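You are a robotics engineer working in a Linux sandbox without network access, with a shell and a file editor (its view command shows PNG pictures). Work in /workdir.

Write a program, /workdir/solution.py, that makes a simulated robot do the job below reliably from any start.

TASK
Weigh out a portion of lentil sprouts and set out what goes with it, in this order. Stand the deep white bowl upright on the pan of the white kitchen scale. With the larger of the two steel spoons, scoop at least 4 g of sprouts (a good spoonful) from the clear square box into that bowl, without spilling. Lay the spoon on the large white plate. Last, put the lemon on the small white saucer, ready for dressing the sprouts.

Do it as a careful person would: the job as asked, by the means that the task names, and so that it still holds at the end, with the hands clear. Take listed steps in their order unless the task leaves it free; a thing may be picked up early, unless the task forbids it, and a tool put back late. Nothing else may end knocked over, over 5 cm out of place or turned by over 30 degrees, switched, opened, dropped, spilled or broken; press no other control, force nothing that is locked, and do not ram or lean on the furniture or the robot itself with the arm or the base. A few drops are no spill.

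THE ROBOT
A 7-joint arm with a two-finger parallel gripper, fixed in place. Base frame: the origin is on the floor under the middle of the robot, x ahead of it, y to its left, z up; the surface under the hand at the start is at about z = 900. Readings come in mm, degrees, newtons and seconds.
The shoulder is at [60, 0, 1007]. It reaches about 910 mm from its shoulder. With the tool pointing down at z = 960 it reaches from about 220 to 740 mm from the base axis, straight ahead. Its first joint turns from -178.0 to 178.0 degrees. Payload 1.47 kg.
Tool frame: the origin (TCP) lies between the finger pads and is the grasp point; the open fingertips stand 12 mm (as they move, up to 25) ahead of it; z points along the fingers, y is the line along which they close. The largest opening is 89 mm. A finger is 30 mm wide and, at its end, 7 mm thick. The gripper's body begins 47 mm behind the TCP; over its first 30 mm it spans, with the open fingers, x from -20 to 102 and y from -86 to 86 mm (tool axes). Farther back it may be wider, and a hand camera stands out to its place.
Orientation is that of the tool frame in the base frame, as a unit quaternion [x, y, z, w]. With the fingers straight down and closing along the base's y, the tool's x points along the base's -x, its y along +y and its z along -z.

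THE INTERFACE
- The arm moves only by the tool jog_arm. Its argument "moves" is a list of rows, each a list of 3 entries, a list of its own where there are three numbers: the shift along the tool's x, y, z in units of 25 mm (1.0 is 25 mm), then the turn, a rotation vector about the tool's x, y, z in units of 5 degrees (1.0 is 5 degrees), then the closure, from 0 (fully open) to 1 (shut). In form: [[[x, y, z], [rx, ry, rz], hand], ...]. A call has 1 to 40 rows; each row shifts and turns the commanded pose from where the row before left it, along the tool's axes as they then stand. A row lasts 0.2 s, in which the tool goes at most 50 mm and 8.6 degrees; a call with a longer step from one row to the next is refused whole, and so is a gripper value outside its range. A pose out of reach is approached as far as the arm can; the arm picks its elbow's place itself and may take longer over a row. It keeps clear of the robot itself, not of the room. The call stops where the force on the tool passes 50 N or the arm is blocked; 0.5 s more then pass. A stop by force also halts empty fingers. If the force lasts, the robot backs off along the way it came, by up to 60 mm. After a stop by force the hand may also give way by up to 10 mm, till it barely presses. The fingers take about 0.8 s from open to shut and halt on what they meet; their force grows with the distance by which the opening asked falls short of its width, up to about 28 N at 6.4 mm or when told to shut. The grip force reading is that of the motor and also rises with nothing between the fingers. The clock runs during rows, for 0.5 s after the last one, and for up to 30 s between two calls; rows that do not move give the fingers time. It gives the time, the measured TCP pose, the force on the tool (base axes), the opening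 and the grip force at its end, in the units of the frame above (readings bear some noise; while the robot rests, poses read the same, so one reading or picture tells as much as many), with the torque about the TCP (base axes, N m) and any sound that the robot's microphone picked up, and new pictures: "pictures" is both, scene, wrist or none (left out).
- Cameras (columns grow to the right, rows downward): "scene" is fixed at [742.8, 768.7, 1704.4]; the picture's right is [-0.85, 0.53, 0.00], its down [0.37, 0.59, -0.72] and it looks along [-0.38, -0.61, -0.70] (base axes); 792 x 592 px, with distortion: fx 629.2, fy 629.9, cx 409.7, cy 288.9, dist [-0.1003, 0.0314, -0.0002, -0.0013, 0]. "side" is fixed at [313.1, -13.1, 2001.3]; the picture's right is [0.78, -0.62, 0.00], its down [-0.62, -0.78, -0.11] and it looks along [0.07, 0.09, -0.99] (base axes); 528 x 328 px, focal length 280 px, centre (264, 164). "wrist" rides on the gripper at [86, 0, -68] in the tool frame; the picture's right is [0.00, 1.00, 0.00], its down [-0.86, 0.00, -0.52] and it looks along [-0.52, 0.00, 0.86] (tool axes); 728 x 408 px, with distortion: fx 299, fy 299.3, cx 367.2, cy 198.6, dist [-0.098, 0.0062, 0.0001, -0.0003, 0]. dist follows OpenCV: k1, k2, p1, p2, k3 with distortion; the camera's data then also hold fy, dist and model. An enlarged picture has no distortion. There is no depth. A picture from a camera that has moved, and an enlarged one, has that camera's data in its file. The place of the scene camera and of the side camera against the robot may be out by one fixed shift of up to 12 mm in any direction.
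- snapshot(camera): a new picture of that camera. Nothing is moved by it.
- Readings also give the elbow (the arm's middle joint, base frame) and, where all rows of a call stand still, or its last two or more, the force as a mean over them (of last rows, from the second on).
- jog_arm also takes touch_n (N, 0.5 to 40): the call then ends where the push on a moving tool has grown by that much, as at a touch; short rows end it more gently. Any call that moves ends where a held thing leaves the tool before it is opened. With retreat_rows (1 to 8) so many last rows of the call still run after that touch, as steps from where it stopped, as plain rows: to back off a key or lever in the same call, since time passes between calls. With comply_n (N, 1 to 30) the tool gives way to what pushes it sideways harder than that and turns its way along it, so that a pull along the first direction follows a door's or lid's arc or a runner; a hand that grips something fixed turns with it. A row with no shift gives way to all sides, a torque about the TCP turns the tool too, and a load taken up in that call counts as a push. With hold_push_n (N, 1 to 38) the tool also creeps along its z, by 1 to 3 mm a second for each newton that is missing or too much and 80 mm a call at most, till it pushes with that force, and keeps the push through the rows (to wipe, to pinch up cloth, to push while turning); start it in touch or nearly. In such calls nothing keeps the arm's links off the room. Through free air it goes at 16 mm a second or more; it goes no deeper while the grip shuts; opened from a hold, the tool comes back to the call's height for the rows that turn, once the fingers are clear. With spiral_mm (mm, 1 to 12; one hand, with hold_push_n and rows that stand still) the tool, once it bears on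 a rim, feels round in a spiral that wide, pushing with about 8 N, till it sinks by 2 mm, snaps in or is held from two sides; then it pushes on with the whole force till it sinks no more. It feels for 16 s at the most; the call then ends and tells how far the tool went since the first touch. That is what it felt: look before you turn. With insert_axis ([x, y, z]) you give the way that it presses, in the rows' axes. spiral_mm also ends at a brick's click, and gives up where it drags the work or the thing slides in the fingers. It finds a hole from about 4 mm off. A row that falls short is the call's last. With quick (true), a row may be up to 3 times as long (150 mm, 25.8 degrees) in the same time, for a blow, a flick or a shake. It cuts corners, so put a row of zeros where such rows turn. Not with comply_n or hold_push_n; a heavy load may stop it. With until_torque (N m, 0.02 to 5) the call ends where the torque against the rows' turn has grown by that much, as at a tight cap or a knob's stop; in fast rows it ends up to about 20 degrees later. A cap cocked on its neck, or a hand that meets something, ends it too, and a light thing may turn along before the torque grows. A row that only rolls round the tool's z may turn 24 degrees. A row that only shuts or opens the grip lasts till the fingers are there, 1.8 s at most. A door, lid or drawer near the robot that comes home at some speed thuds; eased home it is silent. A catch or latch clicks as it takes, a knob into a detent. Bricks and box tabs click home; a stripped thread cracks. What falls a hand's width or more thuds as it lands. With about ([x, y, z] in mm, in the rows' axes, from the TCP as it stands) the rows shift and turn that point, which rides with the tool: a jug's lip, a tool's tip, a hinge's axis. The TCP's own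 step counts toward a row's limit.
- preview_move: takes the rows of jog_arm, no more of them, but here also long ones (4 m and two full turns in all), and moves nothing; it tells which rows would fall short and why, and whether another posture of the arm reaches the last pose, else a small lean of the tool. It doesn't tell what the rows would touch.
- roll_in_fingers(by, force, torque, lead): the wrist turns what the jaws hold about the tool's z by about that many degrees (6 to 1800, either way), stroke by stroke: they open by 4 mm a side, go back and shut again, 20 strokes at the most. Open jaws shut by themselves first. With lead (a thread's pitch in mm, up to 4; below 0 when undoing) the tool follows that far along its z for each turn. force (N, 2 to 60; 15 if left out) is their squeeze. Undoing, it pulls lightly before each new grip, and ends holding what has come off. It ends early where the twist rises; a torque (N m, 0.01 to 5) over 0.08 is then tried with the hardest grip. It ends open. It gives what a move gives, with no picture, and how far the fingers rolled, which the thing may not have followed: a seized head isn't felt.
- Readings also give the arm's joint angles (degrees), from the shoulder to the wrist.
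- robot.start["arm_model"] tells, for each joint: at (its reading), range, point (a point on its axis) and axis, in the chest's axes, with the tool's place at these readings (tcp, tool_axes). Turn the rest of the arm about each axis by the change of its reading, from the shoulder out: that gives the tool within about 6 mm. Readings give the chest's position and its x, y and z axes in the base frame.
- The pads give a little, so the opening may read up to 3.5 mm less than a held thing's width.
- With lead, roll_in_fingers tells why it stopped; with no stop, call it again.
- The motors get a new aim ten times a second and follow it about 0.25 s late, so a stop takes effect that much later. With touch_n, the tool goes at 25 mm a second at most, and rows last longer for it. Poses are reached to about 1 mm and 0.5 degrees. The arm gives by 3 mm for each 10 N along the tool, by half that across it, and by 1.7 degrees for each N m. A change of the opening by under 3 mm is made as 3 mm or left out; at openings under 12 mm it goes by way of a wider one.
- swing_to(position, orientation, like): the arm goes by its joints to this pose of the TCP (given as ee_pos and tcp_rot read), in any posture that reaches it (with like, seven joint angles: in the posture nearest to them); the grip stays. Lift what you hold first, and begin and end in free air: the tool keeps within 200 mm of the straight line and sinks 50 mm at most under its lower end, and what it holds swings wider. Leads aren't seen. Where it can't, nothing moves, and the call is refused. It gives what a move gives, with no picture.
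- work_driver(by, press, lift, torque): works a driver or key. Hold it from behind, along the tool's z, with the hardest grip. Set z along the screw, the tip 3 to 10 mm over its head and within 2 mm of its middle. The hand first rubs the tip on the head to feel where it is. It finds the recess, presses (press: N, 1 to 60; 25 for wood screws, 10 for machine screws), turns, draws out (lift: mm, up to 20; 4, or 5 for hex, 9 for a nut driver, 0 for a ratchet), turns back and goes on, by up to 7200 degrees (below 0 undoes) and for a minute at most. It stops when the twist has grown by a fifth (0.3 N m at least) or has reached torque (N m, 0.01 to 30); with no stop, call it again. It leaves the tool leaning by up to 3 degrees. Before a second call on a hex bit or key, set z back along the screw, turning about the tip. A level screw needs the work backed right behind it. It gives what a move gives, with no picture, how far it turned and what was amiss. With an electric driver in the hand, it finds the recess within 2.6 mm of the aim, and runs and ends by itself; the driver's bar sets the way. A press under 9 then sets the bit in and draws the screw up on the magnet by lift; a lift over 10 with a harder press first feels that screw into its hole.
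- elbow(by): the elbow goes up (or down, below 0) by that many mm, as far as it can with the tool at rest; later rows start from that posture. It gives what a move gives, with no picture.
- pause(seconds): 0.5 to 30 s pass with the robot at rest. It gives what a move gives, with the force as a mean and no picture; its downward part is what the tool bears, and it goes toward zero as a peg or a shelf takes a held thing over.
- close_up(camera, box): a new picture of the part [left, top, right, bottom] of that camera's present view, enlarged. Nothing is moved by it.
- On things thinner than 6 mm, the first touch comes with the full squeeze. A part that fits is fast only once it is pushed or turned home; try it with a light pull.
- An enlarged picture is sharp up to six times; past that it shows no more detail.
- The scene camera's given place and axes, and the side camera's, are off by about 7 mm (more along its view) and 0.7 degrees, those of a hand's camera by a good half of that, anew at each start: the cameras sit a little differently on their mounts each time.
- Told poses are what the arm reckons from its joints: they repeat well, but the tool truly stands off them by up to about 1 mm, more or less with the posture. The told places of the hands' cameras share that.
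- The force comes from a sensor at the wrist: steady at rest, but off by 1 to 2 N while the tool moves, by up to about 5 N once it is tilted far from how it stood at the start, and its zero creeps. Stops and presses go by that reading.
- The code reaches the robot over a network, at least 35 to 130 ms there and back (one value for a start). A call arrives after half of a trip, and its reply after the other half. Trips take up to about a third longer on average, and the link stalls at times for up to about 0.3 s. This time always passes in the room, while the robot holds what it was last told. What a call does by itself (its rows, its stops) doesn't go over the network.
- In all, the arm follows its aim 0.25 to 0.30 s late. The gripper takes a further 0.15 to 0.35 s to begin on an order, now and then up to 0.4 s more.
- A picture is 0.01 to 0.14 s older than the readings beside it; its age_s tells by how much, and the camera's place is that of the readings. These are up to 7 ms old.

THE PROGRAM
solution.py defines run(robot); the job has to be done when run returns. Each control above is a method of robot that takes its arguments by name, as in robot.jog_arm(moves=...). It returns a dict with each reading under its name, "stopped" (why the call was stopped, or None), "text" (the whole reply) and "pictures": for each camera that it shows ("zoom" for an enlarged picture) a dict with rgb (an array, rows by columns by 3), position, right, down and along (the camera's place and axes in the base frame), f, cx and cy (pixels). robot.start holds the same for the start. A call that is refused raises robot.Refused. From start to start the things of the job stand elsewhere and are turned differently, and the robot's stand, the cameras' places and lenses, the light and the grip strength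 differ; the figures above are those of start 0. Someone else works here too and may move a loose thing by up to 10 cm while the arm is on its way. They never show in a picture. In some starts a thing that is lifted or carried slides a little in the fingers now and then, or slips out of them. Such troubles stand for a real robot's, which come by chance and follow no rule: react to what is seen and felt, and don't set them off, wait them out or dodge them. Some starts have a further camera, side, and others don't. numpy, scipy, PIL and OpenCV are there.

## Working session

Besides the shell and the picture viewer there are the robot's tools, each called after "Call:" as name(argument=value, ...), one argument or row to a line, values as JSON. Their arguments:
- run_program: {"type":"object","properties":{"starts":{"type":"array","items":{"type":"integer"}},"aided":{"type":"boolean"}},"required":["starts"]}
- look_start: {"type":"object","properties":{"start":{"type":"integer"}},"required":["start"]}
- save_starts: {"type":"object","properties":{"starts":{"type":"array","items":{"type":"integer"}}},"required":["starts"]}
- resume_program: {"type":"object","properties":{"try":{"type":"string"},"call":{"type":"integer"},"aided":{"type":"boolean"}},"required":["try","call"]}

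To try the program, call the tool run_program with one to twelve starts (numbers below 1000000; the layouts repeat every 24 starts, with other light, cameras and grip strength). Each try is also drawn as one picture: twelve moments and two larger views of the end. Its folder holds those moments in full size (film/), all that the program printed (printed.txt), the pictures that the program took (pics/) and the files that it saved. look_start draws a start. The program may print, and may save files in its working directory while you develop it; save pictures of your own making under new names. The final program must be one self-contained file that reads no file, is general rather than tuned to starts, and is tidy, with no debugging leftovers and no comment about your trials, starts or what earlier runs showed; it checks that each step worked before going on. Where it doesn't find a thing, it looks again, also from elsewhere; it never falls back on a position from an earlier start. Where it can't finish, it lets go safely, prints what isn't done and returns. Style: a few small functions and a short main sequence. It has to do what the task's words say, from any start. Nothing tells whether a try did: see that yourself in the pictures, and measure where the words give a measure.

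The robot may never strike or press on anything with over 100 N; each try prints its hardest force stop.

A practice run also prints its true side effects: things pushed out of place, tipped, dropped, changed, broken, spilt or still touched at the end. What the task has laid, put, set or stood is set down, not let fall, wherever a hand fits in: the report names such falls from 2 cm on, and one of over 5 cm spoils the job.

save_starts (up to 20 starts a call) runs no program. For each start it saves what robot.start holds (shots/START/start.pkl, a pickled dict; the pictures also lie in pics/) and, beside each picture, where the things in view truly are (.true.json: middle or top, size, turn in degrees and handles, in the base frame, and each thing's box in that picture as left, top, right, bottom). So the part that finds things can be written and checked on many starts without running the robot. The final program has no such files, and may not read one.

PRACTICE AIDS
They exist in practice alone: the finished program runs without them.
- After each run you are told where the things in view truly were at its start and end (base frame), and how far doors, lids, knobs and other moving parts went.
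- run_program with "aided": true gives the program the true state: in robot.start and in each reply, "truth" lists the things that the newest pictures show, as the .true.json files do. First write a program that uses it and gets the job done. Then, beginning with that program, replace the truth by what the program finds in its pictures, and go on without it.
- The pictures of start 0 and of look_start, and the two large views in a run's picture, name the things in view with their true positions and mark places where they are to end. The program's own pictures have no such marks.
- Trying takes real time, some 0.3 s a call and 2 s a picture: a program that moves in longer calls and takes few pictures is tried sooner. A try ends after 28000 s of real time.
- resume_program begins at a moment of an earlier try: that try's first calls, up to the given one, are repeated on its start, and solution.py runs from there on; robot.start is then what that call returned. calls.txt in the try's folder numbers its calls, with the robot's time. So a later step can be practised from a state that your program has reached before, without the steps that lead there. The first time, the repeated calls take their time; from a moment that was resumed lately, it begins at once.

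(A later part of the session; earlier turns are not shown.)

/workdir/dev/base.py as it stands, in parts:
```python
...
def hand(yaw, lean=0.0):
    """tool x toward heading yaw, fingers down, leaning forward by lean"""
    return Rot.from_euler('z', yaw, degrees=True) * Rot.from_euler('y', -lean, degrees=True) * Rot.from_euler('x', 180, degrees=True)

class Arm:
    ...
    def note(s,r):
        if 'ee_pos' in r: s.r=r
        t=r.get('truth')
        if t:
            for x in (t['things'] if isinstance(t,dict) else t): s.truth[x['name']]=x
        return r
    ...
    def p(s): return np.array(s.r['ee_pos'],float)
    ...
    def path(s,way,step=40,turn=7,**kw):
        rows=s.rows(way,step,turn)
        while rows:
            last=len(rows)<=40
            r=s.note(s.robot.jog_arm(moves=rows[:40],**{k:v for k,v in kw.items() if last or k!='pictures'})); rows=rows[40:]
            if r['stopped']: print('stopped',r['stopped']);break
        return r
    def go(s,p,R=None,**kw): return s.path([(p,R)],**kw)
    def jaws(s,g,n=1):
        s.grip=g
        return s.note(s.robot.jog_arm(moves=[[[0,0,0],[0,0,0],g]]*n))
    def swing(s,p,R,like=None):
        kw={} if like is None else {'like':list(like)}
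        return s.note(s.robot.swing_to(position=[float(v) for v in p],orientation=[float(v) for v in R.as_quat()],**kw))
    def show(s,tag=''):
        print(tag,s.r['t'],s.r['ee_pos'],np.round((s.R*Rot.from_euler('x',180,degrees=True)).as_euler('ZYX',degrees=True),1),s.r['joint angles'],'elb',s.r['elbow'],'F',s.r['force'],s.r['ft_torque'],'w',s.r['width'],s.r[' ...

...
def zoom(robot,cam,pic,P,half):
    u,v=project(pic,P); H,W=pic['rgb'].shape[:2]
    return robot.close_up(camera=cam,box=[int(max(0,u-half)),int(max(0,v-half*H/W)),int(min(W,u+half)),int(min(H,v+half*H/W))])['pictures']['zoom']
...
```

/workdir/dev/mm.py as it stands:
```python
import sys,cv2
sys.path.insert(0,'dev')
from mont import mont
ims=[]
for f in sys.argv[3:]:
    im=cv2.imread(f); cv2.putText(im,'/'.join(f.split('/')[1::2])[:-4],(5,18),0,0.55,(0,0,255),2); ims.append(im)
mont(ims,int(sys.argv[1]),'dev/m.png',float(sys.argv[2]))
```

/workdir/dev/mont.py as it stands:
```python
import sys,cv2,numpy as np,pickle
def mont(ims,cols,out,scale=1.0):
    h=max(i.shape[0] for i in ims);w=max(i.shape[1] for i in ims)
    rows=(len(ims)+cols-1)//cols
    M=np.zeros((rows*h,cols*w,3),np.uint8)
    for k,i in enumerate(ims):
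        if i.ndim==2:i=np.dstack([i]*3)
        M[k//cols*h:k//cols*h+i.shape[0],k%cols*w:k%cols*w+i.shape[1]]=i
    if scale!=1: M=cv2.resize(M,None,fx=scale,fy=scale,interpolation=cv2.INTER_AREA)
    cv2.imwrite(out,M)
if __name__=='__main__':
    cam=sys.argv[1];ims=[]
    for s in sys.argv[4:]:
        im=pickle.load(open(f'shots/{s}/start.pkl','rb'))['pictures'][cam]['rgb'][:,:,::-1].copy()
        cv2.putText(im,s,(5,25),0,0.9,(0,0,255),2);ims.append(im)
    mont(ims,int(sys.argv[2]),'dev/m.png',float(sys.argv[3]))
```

```bash
cd /workdir; R=runs/005_start0; head -8 $R/printed.txt | cut -c1-230; ls $R/pics/*png; python3 dev/mm.py 3 0.7 $(ls $R/pics/*png | tail -n +4)
```

```text
[ 0.11697778  0.3213938  -0.93969262] [-0.34202014 -0.93969262  0.        ]
 7.8 [344.1, -289.2, 965.0] [-20.2   0.1  20.2] [-28.5, -3.7, -25.5, 120.8, 15.6, 74.7, -39.4] elb [74.1, -32.8, 1301.9] F [0.3, 0.0, 0.1] [0.0, 0.05, 0.0] w 39.4 0.0 None
grip 9.9 [343.6, -289.2, 964.9] [-20.2   0.   19.8] [-28.5, -4.1, -25.4, 121.2, 15.3, 74.3, -39.1] elb [71.9, -32.0, 1303.0] F [-0.1, 0.0, 0.0] [-0.23, 0.08, -0.01] w 12.2 28.2 None
lifted 12.9 [344.0, -290.6, 1027.5] [-20.1  -0.   20.3] [-28.5, -5.9, -25.5, 112.8, 14.3, 84.2, -36.3] elb [64.1, -28.0, 1303.1] F [0.0, 0.4, -3.4] [-0.26, 0.09, -0.03] w 12.2 27.4 None
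 16.1 [617.8, -251.7, 1023.0] [-20.1  -0.   20.3] [-22.2, 32.5, -15.6, 65.4, 27.7, 89.1, -17.5] elb [239.9, -88.0, 1227.0] F [0.0, 0.2, -3.3] [-0.25, 0.11, 0.0] w 12.2 27.9 None
 17.9 [618.5, -249.8, 993.0] [-20.1  -0.   20.3] [-21.3, 32.1, -15.4, 70.8, 27.8, 84.4, -19.0] elb [240.1, -84.9, 1227.9] F [-0.1, 0.2, -3.1] [-0.24, 0.09, -0.02] w 12.2 27.4 None
stopped stopped in row 9: the force on the tool changed by as much as was asked; the commanded pose now lies on the row's line, as far along as the tool got
down 20.1 [618.8, -250.5, 982.2] [-20.2   0.1  20.3] [-21.3, 32.3, -15.3, 72.2, 27.9, 82.9, -19.6] elb [241.1, -85.0, 1228.1] F [-0.1, 0.0, -2.0] [-0.18, 0.07, -0.02] w 12.2 27.7 stopped in row 9: the force on the tool changed by 
runs/005_start0/pics/000_scene.png
runs/005_start0/pics/000_side.png
runs/005_start0/pics/000_wrist.png
runs/005_start0/pics/002_wrist.png
runs/005_start0/pics/009_zoom.png
runs/005_start0/pics/010_wrist.png
runs/005_start0/pics/014_zoom.png
runs/005_start0/pics/016_wrist.png
runs/005_start0/pics/018_wrist.png
runs/005_start0/pics/019_wrist.png
runs/005_start0/pics/025_zoom.png
runs/005_start0/pics/026_wrist.png
runs/005_start0/pics/028_zoom.png
```

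View /workdir/dev/m.png

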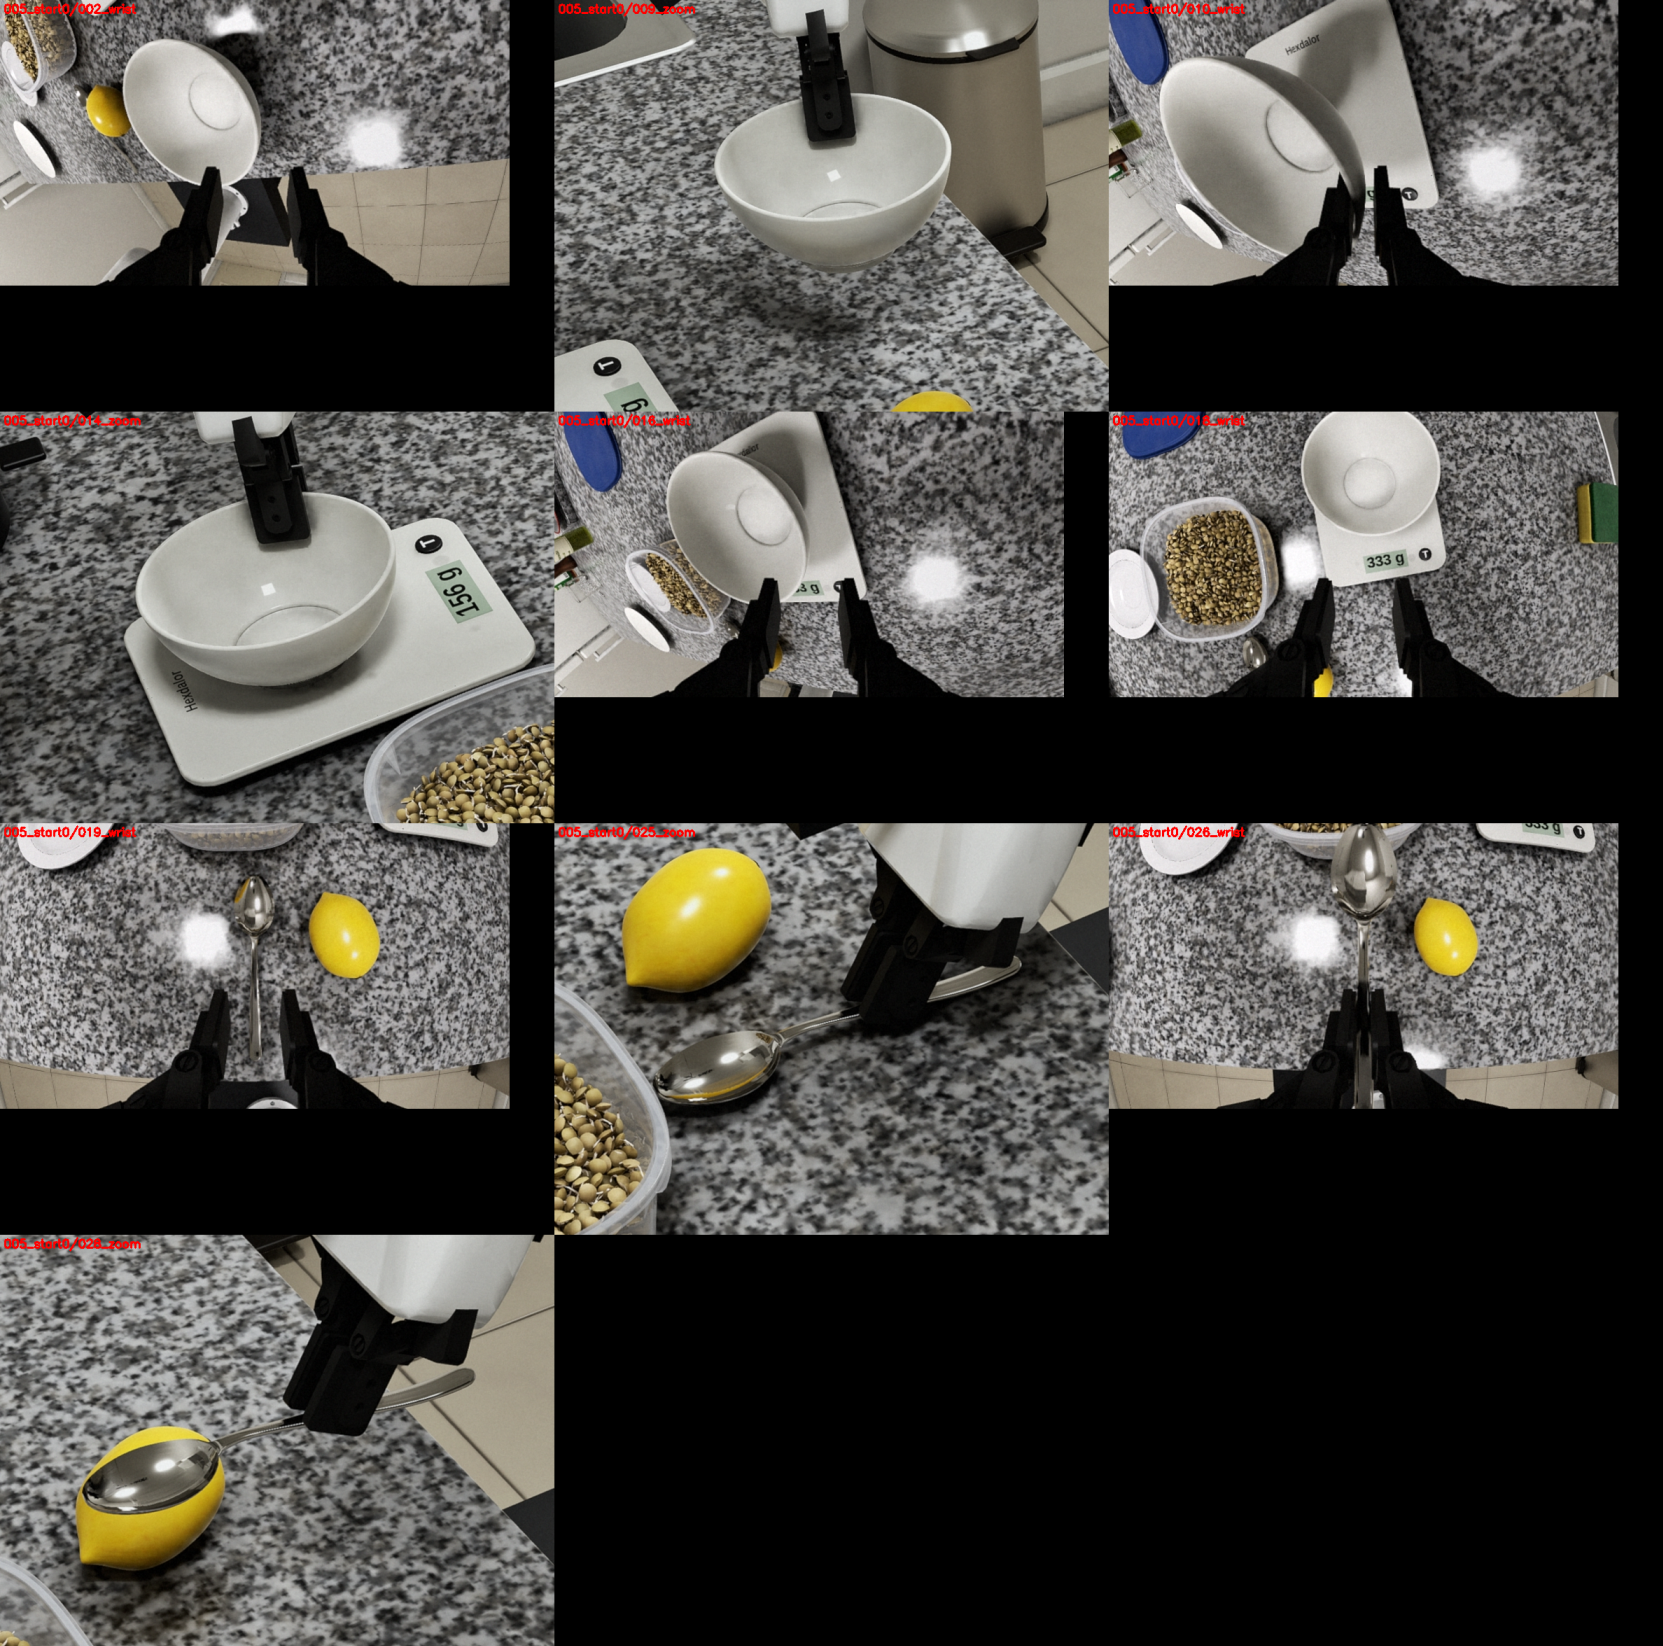

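```bash
cd /workdir; cat > dev/e4.py <<'E'
def V(*a): return np.array(a,float)
def dirv(y): return V(np.cos(np.radians(y)),np.sin(np.radians(y)),0)
def run(robot):
    a=Arm(robot); a.grip=1.0
    sc=robot.snapshot(camera='scene')['pictures']['scene']
    def scz(P,half=60): return zoom(robot,'scene',sc,P,half)
    LEAN=30
    head=hand(0,LEAN).inv().apply(V(370+65,30,910)-V(340.5,30,930))
    def pose(P,yaw,pitch):
        R=hand(yaw,LEAN-pitch); return (P-R.apply(head),R)
    def way(keys,n=4):
        out=[]
        for k0,k1 in zip(keys,keys[1:]):
            for i in range(1,n+1):
                k=V(*k0)+(V(*k1)-V(*k0))*i/n; out.append(pose(k[:3],k[3],k[4]))
        return out
    box=V(570,50,0); yaw=-45; d=dirv(yaw)
    K=lambda s,z,p:(*(box+d*s+V(0,0,z)),yaw,p)
    a.go(*pose(box+d*-30+V(0,0,1020),yaw,45),pictures='wrist'); a.show()
    a.path(way([K(-30,1020,45),K(-30,965,45)]),pictures='wrist'); a.show(); scz(box+V(0,0,950))
    a.path(way([K(-30,965,45),K(-10,940,45),K(0,928,42)],6),pictures='wrist'); a.show(); print(a.truth['spoon']); scz(box+V(0,0,950))
    a.path(way([K(0,928,42),K(25,925,30)],8),pictures='wrist'); a.show(); print(a.truth['spoon']);scz(box+V(0,0,950))
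    a.path(way([K(25,925,30),K(35,945,18),K(30,975,5),K(20,995,0)],6),pictures='wrist'); a.show(); print(a.truth['spoon']);scz(box+V(0,0,970))
    print(a.truth['sprout box'])
    bowl=V(646,-179,0)
    B=lambda s,z,p:(*(bowl+d*s+V(0,0,z)),yaw,p)
    a.path(way([K(20,995,0),K(20,1010,0),B(0,1010,0)],12),pictures='wrist'); a.show()
    a.path(way([B(0,1010,0),B(0,975,30)],8),pictures='wrist'); a.show();scz(bowl+V(-30,0,950))
    a.path(way([B(0,975,30),B(0,975,45)],5),pictures='wrist'); a.show()
    a.path(way([B(0,975,45),B(0,975,60)],5),pictures='wrist'); a.show();scz(bowl+V(-30,0,950))
    a.path(way([B(0,975,60),B(0,975,75)],5),pictures='wrist'); a.show()
    a.path(way([B(0,975,75),B(-20,1050,0)],12),pictures='wrist'); a.show();scz(bowl+V(-30,0,950))
E
cat dev/base.py dev/e4.py > solution.py
```

```text
(no output)
```

Call:
resume_program(
  try="runs/005_start0",
  call=22,
  aided=true,
)

```text
start 0: the program ran to its end; ended at 60 s after 19 calls; force stops 0; side effects: spoon is still touched; picture: runs/006_start0/film.png
truly, at the start (base frame, mm): cereal bowl middle [369.0, -221.0, 934.0], turned -104.0 degrees; kitchen scale pan top [643.0, -182.0, 918.0], turned -90.0 degrees; spoon middle [370.0, 30.0, 909.0], turned 0.0 degrees; sprout box middle [570.0, 50.0, 933.0], turned -90.0 degrees; side plate middle [391.0, 477.0, 910.0], turned -77.0 degrees; lemon middle [406.0, -50.0, 928.0], turned -163.0 degrees; saucer middle [557.0, 246.0, 909.0], turned -105.0 degrees; kitchen scale tare button middle [539.0, -237.0, 919.0], slid to -0.0 (shut 0.0, open 2.0); kitchen scale middle [625.0, -182.0, 909.0], turned -90.0 degrees; sponge middle [550.0, -545.0, 916.0]
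truly, at the end (base frame, mm): cereal bowl middle [646.0, -179.0, 952.0], turned -105.0 degrees; kitchen scale pan top [643.0, -182.0, 918.0], turned -90.0 degrees; spoon middle [610.0, -142.0, 1024.0], turned -45.0 degrees; sprout box middle [570.0, 50.0, 933.0], turned -90.0 degrees; side plate middle [391.0, 477.0, 910.0], turned -77.0 degrees; lemon middle [406.0, -50.0, 928.0], turned -163.0 degrees; saucer middle [557.0, 246.0, 909.0], turned -105.0 degrees; kitchen scale middle [625.0, -182.0, 909.0], turned -90.0 degrees; kitchen scale tare button middle [539.0, -237.0, 919.0], slid to -0.0 (shut 0.0, open 2.0); dial middle [850.0, -250.0, 948.0], turned to 0.0 degrees (shut 0.0, open 355.0); kitchen timer middle [850.0, -250.0, 917.0], turned -90.0 degrees; jar lid middle [900.0, -135.0, 974.0], turned -90.0 degrees; lentil jar middle [900.0, -135.0, 939.0], turned -90.0 degrees; kettle switch middle [748.0, -454.0, 938.0], turned to 0.0 degrees (shut 0.0, open 14.0); kettle lid middle [858.0, -458.0, 1115.0], turned to -0.0 degrees (shut 0.0, open 82.0); kettle middle [843.0, -482.0, 1014.0], turned -120.0 degrees
truly, parts that move: kitchen scale tare button slides from 0 (shut) to 2 (open) mm: -0 at the start, -0 to -0 on the way, -0 at the end; kettle switch turns from 0 (shut) to 14 (open) degrees: 0 at the start, 0 to 0 on the way, 0 at the end; dial turns from 0 (shut) to 355 (open) degrees: 0 at the start, 0 to 0 on the way, 0 at the end; kettle lid turns from 0 (shut) to 82 (open) degrees: -0 at the start, -0 to -0 on the way, -0 at the end
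 21.4, 87.9, 10.0, 95.8, 53.8] elb [140.9, 2.2, 1293.1] F [0.0, 0.3, 0.1] [-0.02, 0.0, 0.0] w 9.5 27.8 None
 38.5 [512.1, 107.6, 1045.6] [-45.2  14.6   0.1] [-12.5, 4.4, 20.8, 98.6, 10.3, 86.1, 52.0] elb [134.1, 3.2, 1294.9] F [-0.1, -0.1, -0.3] [0.04, -0.01, 0.0] w 9.2 27.8 None
 41.6 [530.1, 90.5, 1005.8] [-44.8  12.1   0.1] [-12.5, 6.8, 20.0, 102.1, 7.4, 79.1, 50.4] elb [146.0, -1.1, 1292.2] F [-0.2, 0.3, 0.7] [-0.06, -0.04, 0.0] w 9.2 27.8 None
{'name': 'spoon', 'centre': [533.0, 88.0, 971.0], 'size': [189.0, 39.0, 18.0], 'yaw': -45.0, 'tilt': 44, 'foot_top_z': [899.0, 1044.0], 'handles': [[519.0, 102.0, 989.0]]}
 43.8 [537.1, 83.1, 989.5] [-45.    0.2  -0.1] [-10.5, 2.2, 20.7, 110.8, -0.7, 67.3, 55.5] elb [123.0, 7.1, 1298.0] F [-0.4, 0.4, -0.3] [-0.03, 0.01, 0.0] w 9.2 27.1 None
{'name': 'spoon', 'centre': [544.0, 76.0, 956.0], 'size': [189.0, 39.0, 18.0], 'yaw': -45.0, 'tilt': 32, 'foot_top_z': [898.0, 1015.0], 'handles': [[528.0, 92.0, 970.0]]}
 48.0 [516.9, 102.8, 1014.7] [-45.  -30.1  -0.1] [-6.7, -11.7, 28.7, 126.4, -27.3, 54.8, 81.3] elb [49.0, 26.9, 1303.1] F [0.2, 0.1, -0.4] [0.01, 0.06, -0.02] w 9.2 28.0 None
{'name': 'spoon', 'centre': [534.0, 86.0, 988.0], 'size': [189.0, 39.0, 18.0], 'yaw': -45.0, 'tilt': 7, 'foot_top_z': [968.0, 1009.0], 'handles': [[515.0, 104.0, 991.0]]}
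{'name': 'sprout box', 'centre': [570.0, 50.0, 933.0], 'size': [176.0, 176.0, 66.0], 'yaw': -90.0, 'tilt': 0, 'foot_top_z': [900.0, 966.0]}
 53.5 [579.2, -112.8, 1029.4] [-45.2 -30.1  -0. ] [-17.0, -5.9, 9.9, 122.3, -25.9, 42.2, 54.3] elb [83.0, 2.8, 1303.8] F [0.5, -0.1, -0.1] [0.03, 0.11, -0.02] w 9.2 28.2 None
 55.8 [595.5, -127.7, 1039.4] [-44.8   0.3   0. ] [-19.4, 14.6, 7.0, 86.8, -1.7, 78.9, 32.5] elb [178.9, -35.2, 1277.2] F [0.4, 0.2, -0.4] [-0.02, 0.08, -0.01] w 9.2 28.0 None
 57.4 [608.1, -141.5, 1056.0] [-45.   14.7   0.1] [-21.5, 34.1, 7.0, 53.8, 3.5, 105.0, 30.3] elb [254.9, -70.0, 1220.1] F [0.1, -0.1, -0.4] [0.04, 0.03, 0.01] w 9.2 28.0 None
 58.4 [613.5, -146.3, 1060.3] [-45.   19.2   0.1] [-21.0, 50.5, 7.7, 25.0, 4.2, 121.4, 31.5] elb [304.1, -85.7, 1153.0] F [0.2, -0.3, -0.1] [0.03, 0.03, 0.0] w 9.2 28.6 None
 59.2 [612.9, -145.7, 1059.7] [-45.1  19.4  -0.1] [-21.0, 50.5, 7.8, 25.0, 4.2, 121.5, 31.6] elb [305.1, -85.8, 1153.0] F [0.0, 0.2, -0.4] [-0.01, 0.0, 0.03] w 9.2 27.9 None
 60.0 [612.9, -145.7, 1059.7] [-45.1  19.4  -0.1] [-21.0, 50.5, 7.8, 25.0, 4.2, 121.5, 31.6] elb [305.1, -85.8, 1153.0] F [0.0, 0.0, -0.5] [0.01, 0.0, 0.01] w 9.2 28.0 None
```

```bash
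cd /workdir; R=runs/006_start0; ls $R/pics/*png; python3 dev/mm.py 4 0.6 $(ls $R/pics/*png | tail -n 16)
```

```text
runs/006_start0/pics/029_zoom.png
runs/006_start0/pics/030_scene.png
runs/006_start0/pics/031_wrist.png
runs/006_start0/pics/032_wrist.png
runs/006_start0/pics/033_zoom.png
runs/006_start0/pics/034_wrist.png
runs/006_start0/pics/036_zoom.png
runs/006_start0/pics/037_wrist.png
runs/006_start0/pics/038_zoom.png
runs/006_start0/pics/039_wrist.png
runs/006_start0/pics/041_zoom.png
runs/006_start0/pics/042_wrist.png
runs/006_start0/pics/044_wrist.png
runs/006_start0/pics/045_zoom.png
runs/006_start0/pics/046_wrist.png
runs/006_start0/pics/047_wrist.png
runs/006_start0/pics/048_zoom.png
runs/006_start0/pics/049_wrist.png
runs/006_start0/pics/051_wrist.png
runs/006_start0/pics/052_zoom.png
```

View /workdir/dev/m.png

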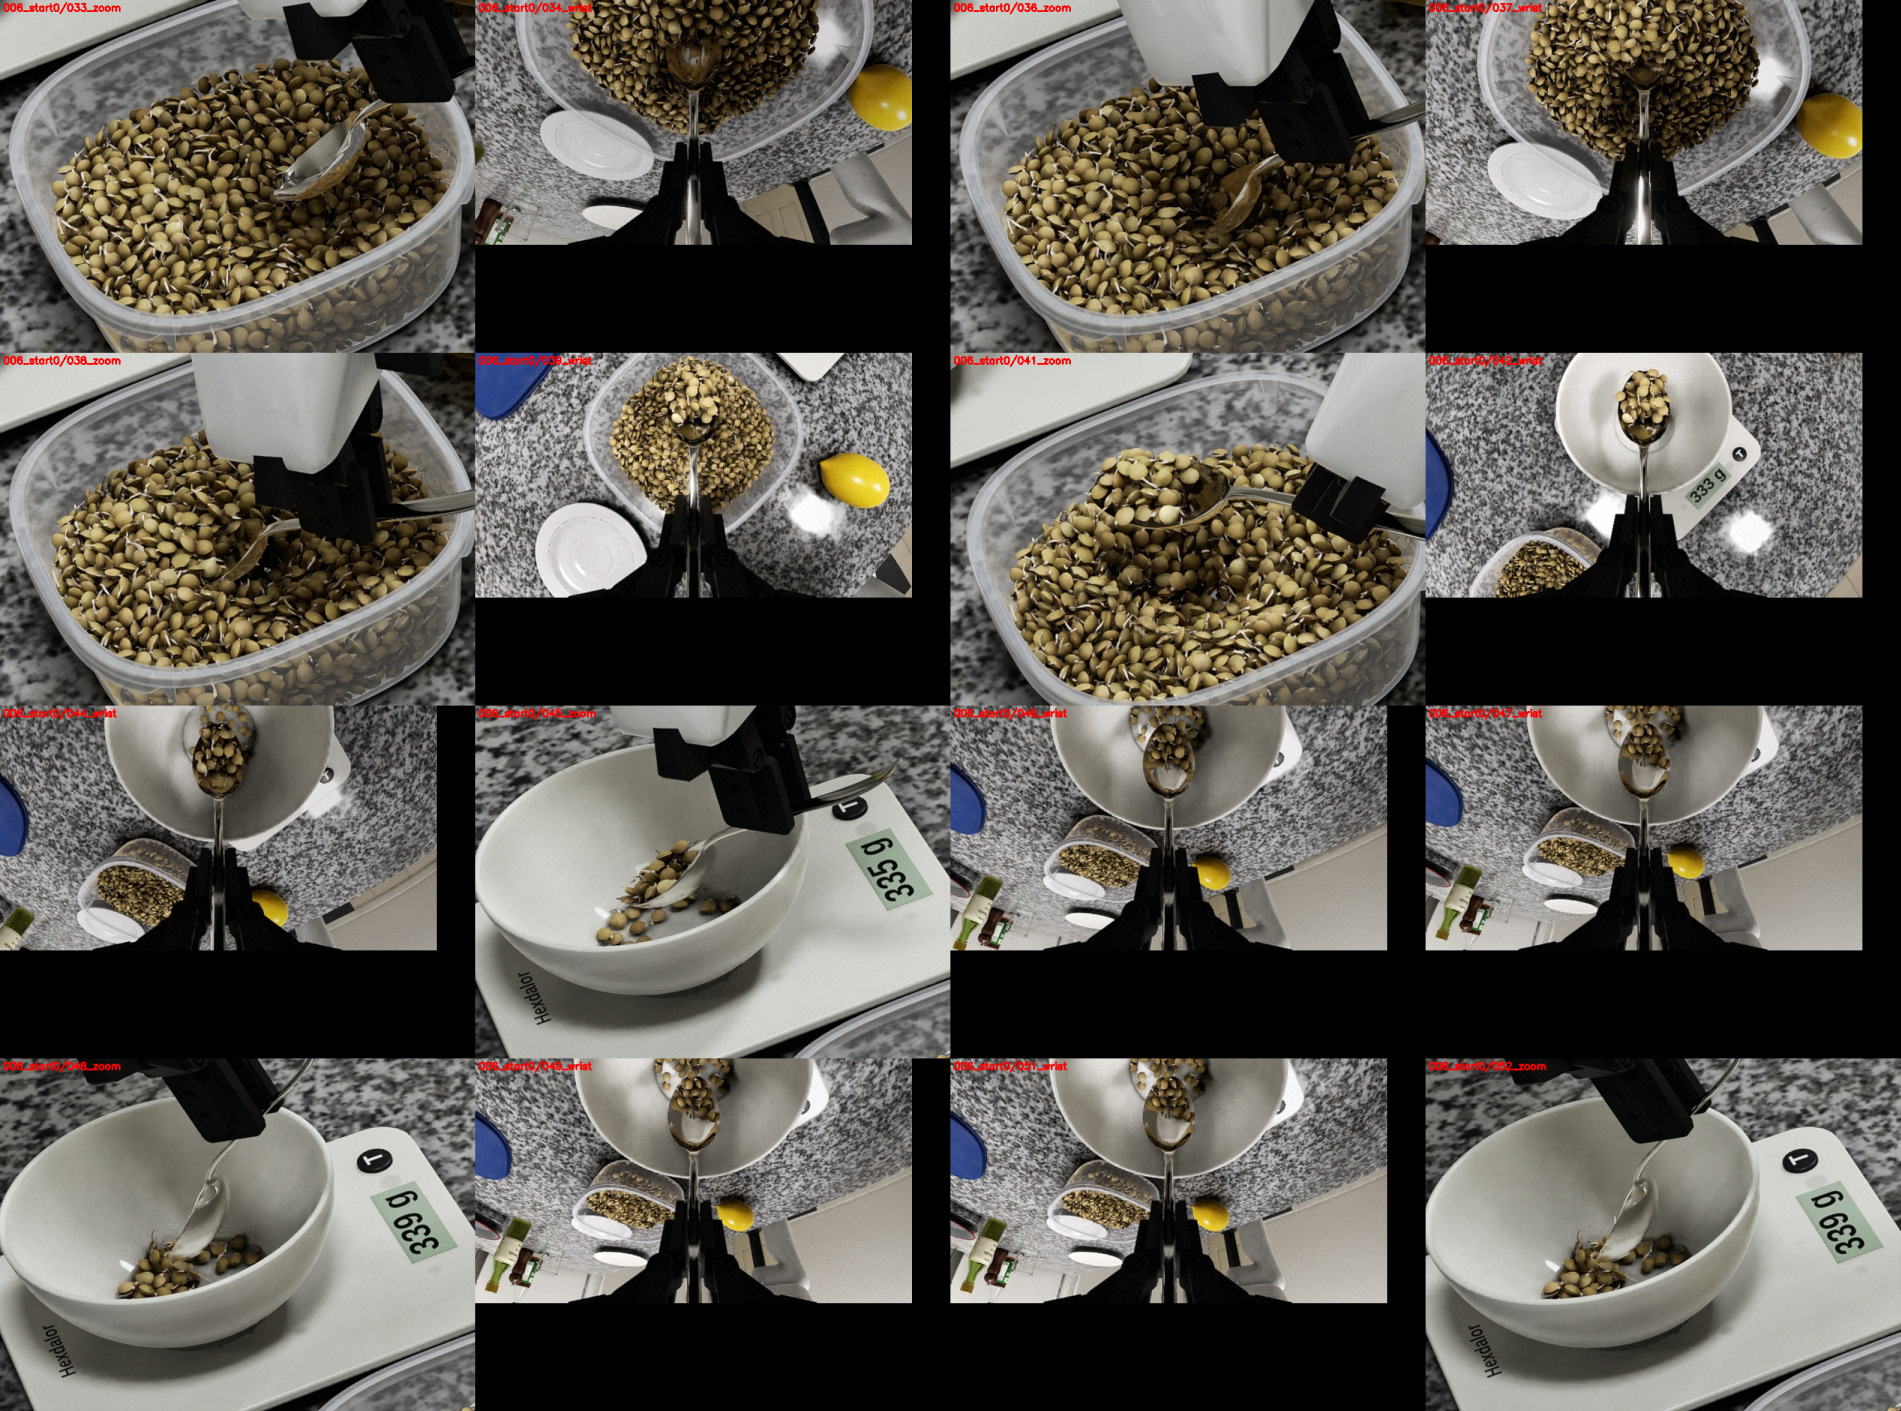

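```bash
cd /workdir; cat > dev/e5.py <<'E'
def V(*a): return np.array(a,float)
def dirv(y): return V(np.cos(np.radians(y)),np.sin(np.radians(y)),0)
def run(robot):
    a=Arm(robot); a.swing([420,80,1150],hand(0),[-13,-3,0,85,0,90,-13])
    a.note(robot.snapshot(camera='wrist'))
    def rel(tag):
        s=a.truth['spoon']; print(tag,'inhand',np.round(a.R.inv().apply(V(*s['centre'])-a.p),1),'tilt',s['tilt'],'lean',np.round((a.R*Rot.from_euler('x',180,degrees=True)).as_euler('ZYX',degrees=True),1)[1],'z',a.p[2],'F',a.r['force'],a.r['ft_torque'],a.r['width'],a.r['grasp_force'])
    for xc,LEAN in ((-30,30),(-10,30),(-45,30),(-20,30),(0,30),(-35,5),(-20,15)):
        a.grip=0.65; a.go([400,120,1050],hand(0,20),pictures='wrist')
        s=a.truth['spoon']; c=V(*s['centre']); yaw=s['yaw']; print('==',xc,LEAN,s)
        R=hand(yaw,LEAN); d=dirv(yaw)
        g=V(c[0],c[1],901.0)+d*xc-R.apply([-15,0,25])
        a.go(g+V(0,0,60),R); a.go(g+V(0,0,5),R,step=15); a.go(g,R,step=3)
        a.jaws(1.0); a.go(g+V(0,0,30),R,step=15); a.note(robot.pause(seconds=1)); rel('lifted')
        R2=hand(yaw,LEAN-15)
        a.go(g+V(0,0,40),R2); a.note(robot.pause(seconds=5)); rel('wait')
        z=g[2]+ (65-xc)*np.sin(np.radians(15))+4
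        for k in range(5):
            a.go(V(g[0],g[1],z-3*k),R2,step=3); a.note(robot.pause(seconds=0.6)); rel(k)
        a.go(g+V(0,0,40),R2); a.note(robot.pause(seconds=0.6)); rel('up')
        a.go(g+V(0,0,10),R); a.go(g+V(0,0,1),R,step=3); a.jaws(0.65); a.go(g+V(0,0,60),R)
E
cat dev/base.py dev/e5.py > solution.py
```

```text
(no output)
```

Call:
run_program(
  starts=[20],
  aided=true,
)

```text
start 20: the program ran to its end; ended at 235 s after 177 calls; force stops 0; side effects: none; picture: runs/007_start20/film.png
truly, at the start (base frame, mm): cereal bowl middle [445.0, -178.0, 934.0], turned -89.0 degrees; kitchen scale pan top [693.0, -132.0, 918.0], turned -90.0 degrees; spoon middle [382.0, 130.0, 909.0], turned 13.0 degrees; sprout box middle [620.0, 100.0, 933.0], turned -90.0 degrees; side plate middle [395.0, 458.0, 910.0], turned -22.0 degrees; lemon middle [388.0, 3.0, 928.0], turned 7.0 degrees; saucer middle [705.0, 323.0, 909.0], turned 157.0 degrees; kitchen scale tare button middle [589.0, -187.0, 919.0], slid to -0.0 (shut 0.0, open 2.0); kitchen scale middle [675.0, -132.0, 909.0], turned -90.0 degrees
truly, at the end (base frame, mm): cereal bowl middle [445.0, -178.0, 934.0], turned -89.0 degrees; kitchen scale pan top [693.0, -132.0, 918.0], turned -90.0 degrees; spoon middle [382.0, 134.0, 909.0], turned 14.0 degrees; sprout box middle [620.0, 100.0, 933.0], turned -90.0 degrees; side plate middle [395.0, 458.0, 910.0], turned -22.0 degrees; lemon middle [388.0, 3.0, 928.0], turned 7.0 degrees; saucer middle [705.0, 323.0, 909.0], turned 157.0 degrees; kitchen scale tare button middle [589.0, -187.0, 919.0], slid to -0.0 (shut 0.0, open 2.0); kitchen scale middle [675.0, -132.0, 909.0], turned -90.0 degrees
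truly, parts that move: kitchen scale tare button slides from 0 (shut) to 2 (open) mm: -0 at the start, -0 to -0 on the way, -0 at the end
-10.8  -0.   16.8] tilt 15 lean -14.9 z 948.0 F [-0.6, 0.2, -0.1] [-0.04, -0.07, -0.01] 7.3 27.4
2 inhand [-11.1  -0.6  17.6] tilt 15 lean -15.3 z 945.9 F [-0.6, 0.6, 2.1] [0.05, -0.26, 0.04] 7.3 27.7
3 inhand [-10.7  -0.3  17.3] tilt 12 lean -15.3 z 942.5 F [-1.1, -0.9, 3.3] [0.0, -0.28, -0.07] 7.3 27.6
4 inhand [-10.6  -0.2  17.8] tilt 10 lean -15.0 z 939.9 F [-1.9, -0.5, 4.8] [0.0, -0.35, -0.05] 7.3 27.6
up inhand [-11.3  -0.2  17.3] tilt 11 lean -14.3 z 967.6 F [-0.8, 0.2, -0.4] [-0.05, -0.11, -0.01] 7.3 28.2
== -35 5 {'name': 'spoon', 'centre': [382.0, 133.0, 909.0], 'size': [189.0, 39.0, 18.0], 'yaw': 14.0, 'tilt': 4, 'foot_top_z': [899.0, 919.0], 'handles': [[356.0, 126.0, 908.0]]}
lifted inhand [20.5 -0.4 20.6] tilt 4 lean -4.9 z 956.8 F [-0.7, 0.2, -0.4] [-0.04, -0.08, 0.0] 9.9 28.1
wait inhand [19.6 -0.6 21. ] tilt 15 lean 9.8 z 967.0 F [-0.6, 0.1, -0.8] [-0.01, -0.05, 0.01] 9.9 28.1
0 inhand [19.9 -0.3 21.4] tilt 15 lean 9.8 z 957.5 F [-0.7, 0.1, -0.3] [-0.03, -0.09, 0.01] 9.9 27.7
1 inhand [19.1 -0.7 20.7] tilt 15 lean 9.8 z 953.7 F [-0.6, 0.0, -0.2] [-0.01, -0.07, 0.0] 9.9 27.9
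2 inhand [19.3 -0.7 20.2] tilt 16 lean 10.7 z 951.4 F [-0.8, -0.3, -0.4] [0.04, -0.09, 0.0] 9.9 27.8
3 inhand [20.  -0.7 20.5] tilt 14 lean 9.8 z 948.6 F [-0.6, -0.1, 0.3] [0.02, -0.16, 0.0] 9.9 28.4
4 inhand [19.8 -0.6 18.9] tilt 12 lean 9.9 z 945.0 F [-0.8, -0.4, -0.3] [0.03, -0.1, -0.01] 9.9 27.8
up inhand [19.9 -0.8 18.5] tilt 12 lean 9.9 z 966.7 F [-0.7, -0.1, -0.7] [0.0, -0.08, 0.0] 9.9 27.8
== -20 15 {'name': 'spoon', 'centre': [382.0, 133.0, 909.0], 'size': [189.0, 39.0, 18.0], 'yaw': 14.0, 'tilt': 4, 'foot_top_z': [899.0, 919.0], 'handles': [[356.0, 127.0, 908.0]]}
lifted inhand [ 5.7 -0.4 22.4] tilt 2 lean -15.2 z 960.1 F [-0.9, -0.1, -0.6] [0.01, -0.12, -0.01] 8.2 27.9
wait inhand [ 6.1 -0.8 22.4] tilt 15 lean -0.2 z 968.4 F [-0.9, -0.1, -0.5] [0.0, -0.11, 0.0] 8.2 28.0
0 inhand [ 5.4 -0.2 22.4] tilt 16 lean 0.3 z 955.4 F [-0.7, -0.1, -0.2] [0.01, -0.08, 0.0] 8.2 27.7
1 inhand [ 5.6 -0.4 21.8] tilt 15 lean -0.3 z 951.8 F [-0.9, 0.0, -0.3] [0.0, -0.11, -0.01] 8.2 27.4
2 inhand [ 5.8 -0.7 22. ] tilt 15 lean 0.2 z 949.0 F [-0.8, -0.3, 0.2] [0.04, -0.19, 0.0] 8.2 27.8
3 inhand [ 5.7 -0.9 21.1] tilt 13 lean 0.2 z 946.1 F [-0.8, -0.2, 0.6] [0.03, -0.18, 0.0] 8.2 28.2
4 inhand [ 5.6 -0.6 21.3] tilt 12 lean -0.2 z 943.3 F [-0.8, -0.1, 0.7] [0.01, -0.18, 0.01] 8.2 27.4
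up inhand [ 6.  -1.1 21.2] tilt 12 lean 0.1 z 968.2 F [-0.8, 0.0, -0.2] [-0.01, -0.1, 0.0] 8.2 28.1
```

```bash
cd /workdir; cut -c1-200 runs/007_start20/printed.txt
```

```text
== -30 30 {'name': 'spoon', 'centre': [382.0, 130.0, 909.0], 'size': [189.0, 39.0, 18.0], 'yaw': 13.0, 'tilt': 0, 'foot_top_z': [900.0, 918.0], 'handles': [[356.0, 124.0, 908.0]]}
lifted inhand [14.  -0.3 33.7] tilt 0 lean -30.2 z 960.1 F [0.0, 0.3, -0.2] [-0.05, 0.05, -0.02] 9.6 28.1
wait inhand [14.1 -0.2 33.7] tilt 15 lean -14.8 z 970.0 F [-0.2, 0.1, -0.5] [-0.02, 0.0, -0.01] 9.6 28.1
0 inhand [13.9 -0.2 34. ] tilt 15 lean -15.1 z 959.2 F [0.0, 0.1, -0.3] [-0.02, 0.03, -0.01] 9.6 28.3
1 inhand [13.7 -0.6 33.3] tilt 15 lean -15.3 z 955.5 F [0.0, 0.2, -0.3] [-0.03, 0.03, -0.01] 9.6 28.1
2 inhand [14.5 -0.6 32.6] tilt 13 lean -14.7 z 952.9 F [-0.1, 0.3, 0.1] [-0.03, -0.05, -0.01] 9.6 28.1
3 inhand [14.4 -0.7 32.3] tilt 11 lean -15.1 z 949.4 F [-0.1, 0.1, -0.3] [-0.02, 0.02, -0.01] 9.6 28.0
4 inhand [15.3 -0.6 31.2] tilt 10 lean -14.8 z 947.3 F [-0.2, 0.2, 0.3] [-0.01, -0.01, 0.0] 9.6 27.9
up inhand [14.5 -1.  30.9] tilt 10 lean -15.1 z 970.1 F [-0.2, 0.3, -0.4] [-0.05, 0.01, -0.02] 9.6 28.3
== -10 30 {'name': 'spoon', 'centre': [381.0, 131.0, 909.0], 'size': [189.0, 39.0, 18.0], 'yaw': 13.0, 'tilt': 0, 'foot_top_z': [900.0, 918.0], 'handles': [[356.0, 125.0, 908.0]]}
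lifted inhand [-2.8 -0.1 23.5] tilt 0 lean -30.1 z 960.7 F [-0.3, 0.4, -0.1] [-0.05, 0.01, -0.03] 7.9 27.7
wait inhand [-2.4 -0.6 23.1] tilt 15 lean -15.0 z 969.9 F [-0.1, 0.2, -0.4] [-0.03, 0.0, -0.01] 7.9 27.8
0 inhand [-3.1 -0.6 22.4] tilt 15 lean -14.9 z 953.4 F [-0.2, 0.1, -0.3] [-0.02, 0.0, -0.01] 7.9 27.6
1 inhand [-2.4 -0.4 23.5] tilt 15 lean -14.9 z 951.3 F [-0.2, 0.2, -0.2] [-0.04, 0.0, -0.01] 7.9 27.9
2 inhand [-2.8 -0.6 22.4] tilt 14 lean -14.9 z 947.4 F [-0.4, 0.1, 0.4] [-0.03, -0.03, -0.01] 7.9 27.7
3 inhand [-2.8 -0.6 22.5] tilt 12 lean -14.9 z 944.5 F [-0.1, 0.2, 0.3] [-0.04, -0.01, -0.02] 7.9 27.9
4 inhand [-1.7  0.  21.6] tilt 10 lean -15.0 z 941.3 F [-0.4, 0.1, 0.6] [-0.04, -0.06, -0.03] 7.9 27.7
up inhand [-2.  -1.1 21.8] tilt 10 lean -14.9 z 969.6 F [-0.1, 0.3, -0.4] [-0.05, 0.01, -0.02] 7.9 27.9
== -45 30 {'name': 'spoon', 'centre': [381.0, 131.0, 909.0], 'size': [189.0, 39.0, 18.0], 'yaw': 13.0, 'tilt': 4, 'foot_top_z': [899.0, 919.0], 'handles': [[356.0, 125.0, 908.0]]}
lifted inhand [28.1 -0.4 41.5] tilt 4 lean -30.1 z 959.8 F [-0.4, 0.3, 0.0] [-0.05, 0.02, -0.03] 10.9 27.9
wait inhand [27.8 -0.  41.3] tilt 15 lean -15.1 z 969.6 F [-0.3, 0.2, -0.3] [-0.04, 0.0, -0.02] 10.9 28.1
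0 inhand [28.4 -0.  41. ] tilt 15 lean -15.2 z 963.2 F [-0.3, 0.3, 0.0] [-0.05, 0.0, -0.02] 10.9 27.9
1 inhand [28.1 -0.7 41.3] tilt 16 lean -14.9 z 959.7 F [-0.4, 0.1, 0.2] [-0.01, -0.05, -0.01] 10.9 27.9
2 inhand [28.4 -0.3 40.7] tilt 14 lean -15.2 z 956.8 F [-0.4, 0.2, 0.9] [-0.02, -0.13, -0.02] 10.9 27.7
3 inhand [29.7 -0.7 39.4] tilt 13 lean -14.8 z 953.5 F [-0.2, 0.2, 0.7] [-0.03, -0.08, -0.02] 10.9 28.0
4 inhand [29.5 -0.4 37.8] tilt 11 lean -14.7 z 950.1 F [-0.7, 0.0, 0.3] [-0.02, -0.08, -0.01] 10.9 28.0
up inhand [29.5 -1.1 37.5] tilt 11 lean -15.2 z 970.5 F [-0.3, 0.2, -0.4] [-0.03, -0.01, -0.01] 10.9 28.3
== -20 30 {'name': 'spoon', 'centre': [382.0, 132.0, 909.0], 'size': [189.0, 39.0, 18.0], 'yaw': 13.0, 'tilt': 4, 'foot_top_z': [899.0, 919.0], 'handles': [[356.0, 126.0, 908.0]]}
lifted inhand [ 6.3 -1.2 28.3] tilt 3 lean -29.8 z 960.4 F [-0.4, 0.2, 0.0] [-0.03, 0.0, -0.02] 8.9 28.1
wait inhand [ 6.4 -0.6 28.2] tilt 15 lean -15.2 z 970.5 F [-0.4, 0.2, -0.3] [-0.03, -0.03, 0.0] 8.9 27.9
0 inhand [ 5.9 -0.4 28.5] tilt 15 lean -15.0 z 956.0 F [-0.5, 0.1, 0.1] [-0.02, -0.04, -0.01] 8.9 27.2
1 inhand [ 6.2 -1.1 28.1] tilt 15 lean -15.0 z 952.5 F [-0.5, 0.1, -0.2] [-0.01, -0.04, -0.01] 8.9 27.9
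2 inhand [ 5.7 -0.6 28.2] tilt 14 lean -15.1 z 950.7 F [-0.5, 0.4, 0.6] [-0.03, -0.12, -0.01] 8.9 27.8
3 inhand [ 7.3 -1.  27.4] tilt 12 lean -14.7 z 947.7 F [-0.5, -0.2, 0.7] [-0.01, -0.09, -0.02] 8.9 28.1
4 inhand [ 6.8 -0.8 26.5] tilt 10 lean -15.1 z 943.8 F [-0.5, 0.0, 0.6] [-0.01, -0.09, -0.02] 8.9 28.6
up inhand [ 6.6 -0.5 26.4] tilt 10 lean -14.9 z 969.8 F [-0.6, 0.1, -0.4] [-0.01, -0.06, 0.0] 8.9 27.6
== 0 30 {'name': 'spoon', 'centre': [382.0, 132.0, 909.0], 'size': [189.0, 39.0, 18.0], 'yaw': 13.0, 'tilt': 4, 'foot_top_z': [899.0, 919.0], 'handles': [[356.0, 126.0, 908.0]]}
lifted inhand [-11.   -0.7  17.8] tilt 1 lean -30.0 z 960.9 F [-0.7, 0.3, 0.0] [-0.06, -0.05, -0.03] 7.3 27.8
wait inhand [-11.4  -0.6  16.9] tilt 15 lean -15.1 z 970.3 F [-0.8, 0.0, -0.4] [-0.01, -0.1, -0.01] 7.3 27.4
0 inhand [-10.9   0.   17.4] tilt 15 lean -14.9 z 950.6 F [-0.8, 0.2, -0.2] [-0.04, -0.1, -0.02] 7.3 27.7
1 inhand [-10.8  -0.   16.8] tilt 15 lean -14.9 z 948.0 F [-0.6, 0.2, -0.1] [-0.04, -0.07, -0.01] 7.3 27.4
2 inhand [-11.1  -0.6  17.6] tilt 15 lean -15.3 z 945.9 F [-0.6, 0.6, 2.1] [0.05, -0.26, 0.04] 7.3 27.7
3 inhand [-10.7  -0.3  17.3] tilt 12 lean -15.3 z 942.5 F [-1.1, -0.9, 3.3] [0.0, -0.28, -0.07] 7.3 27.6
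4 inhand [-10.6  -0.2  17.8] tilt 10 lean -15.0 z 939.9 F [-1.9, -0.5, 4.8] [0.0, -0.35, -0.05] 7.3 27.6
up inhand [-11.3  -0.2  17.3] tilt 11 lean -14.3 z 967.6 F [-0.8, 0.2, -0.4] [-0.05, -0.11, -0.01] 7.3 28.2
== -35 5 {'name': 'spoon', 'centre': [382.0, 133.0, 909.0], 'size': [189.0, 39.0, 18.0], 'yaw': 14.0, 'tilt': 4, 'foot_top_z': [899.0, 919.0], 'handles': [[356.0, 126.0, 908.0]]}
lifted inhand [20.5 -0.4 20.6] tilt 4 lean -4.9 z 956.8 F [-0.7, 0.2, -0.4] [-0.04, -0.08, 0.0] 9.9 28.1
wait inhand [19.6 -0.6 21. ] tilt 15 lean 9.8 z 967.0 F [-0.6, 0.1, -0.8] [-0.01, -0.05, 0.01] 9.9 28.1
0 inhand [19.9 -0.3 21.4] tilt 15 lean 9.8 z 957.5 F [-0.7, 0.1, -0.3] [-0.03, -0.09, 0.01] 9.9 27.7
1 inhand [19.1 -0.7 20.7] tilt 15 lean 9.8 z 953.7 F [-0.6, 0.0, -0.2] [-0.01, -0.07, 0.0] 9.9 27.9
2 inhand [19.3 -0.7 20.2] tilt 16 lean 10.7 z 951.4 F [-0.8, -0.3, -0.4] [0.04, -0.09, 0.0] 9.9 27.8
3 inhand [20.  -0.7 20.5] tilt 14 lean 9.8 z 948.6 F [-0.6, -0.1, 0.3] [0.02, -0.16, 0.0] 9.9 28.4
4 inhand [19.8 -0.6 18.9] tilt 12 lean 9.9 z 945.0 F [-0.8, -0.4, -0.3] [0.03, -0.1, -0.01] 9.9 27.8
up inhand [19.9 -0.8 18.5] tilt 12 lean 9.9 z 966.7 F [-0.7, -0.1, -0.7] [0.0, -0.08, 0.0] 9.9 27.8
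== -20 15 {'name': 'spoon', 'centre': [382.0, 133.0, 909.0], 'size': [189.0, 39.0, 18.0], 'yaw': 14.0, 'tilt': 4, 'foot_top_z': [899.0, 919.0], 'handles': [[356.0, 127.0, 908.0]]}
lifted inhand [ 5.7 -0.4 22.4] tilt 2 lean -15.2 z 960.1 F [-0.9, -0.1, -0.6] [0.01, -0.12, -0.01] 8.2 27.9
wait inhand [ 6.1 -0.8 22.4] tilt 15 lean -0.2 z 968.4 F [-0.9, -0.1, -0.5] [0.0, -0.11, 0.0] 8.2 28.0
0 inhand [ 5.4 -0.2 22.4] tilt 16 lean 0.3 z 955.4 F [-0.7, -0.1, -0.2] [0.01, -0.08, 0.0] 8.2 27.7
1 inhand [ 5.6 -0.4 21.8] tilt 15 lean -0.3 z 951.8 F [-0.9, 0.0, -0.3] [0.0, -0.11, -0.01] 8.2 27.4
2 inhand [ 5.8 -0.7 22. ] tilt 15 lean 0.2 z 949.0 F [-0.8, -0.3, 0.2] [0.04, -0.19, 0.0] 8.2 27.8
3 inhand [ 5.7 -0.9 21.1] tilt 13 lean 0.2 z 946.1 F [-0.8, -0.2, 0.6] [0.03, -0.18, 0.0] 8.2 28.2
4 inhand [ 5.6 -0.6 21.3] tilt 12 lean -0.2 z 943.3 F [-0.8, -0.1, 0.7] [0.01, -0.18, 0.01] 8.2 27.4
up inhand [ 6.  -1.1 21.2] tilt 12 lean 0.1 z 968.2 F [-0.8, 0.0, -0.2] [-0.01, -0.1, 0.0] 8.2 28.1
```

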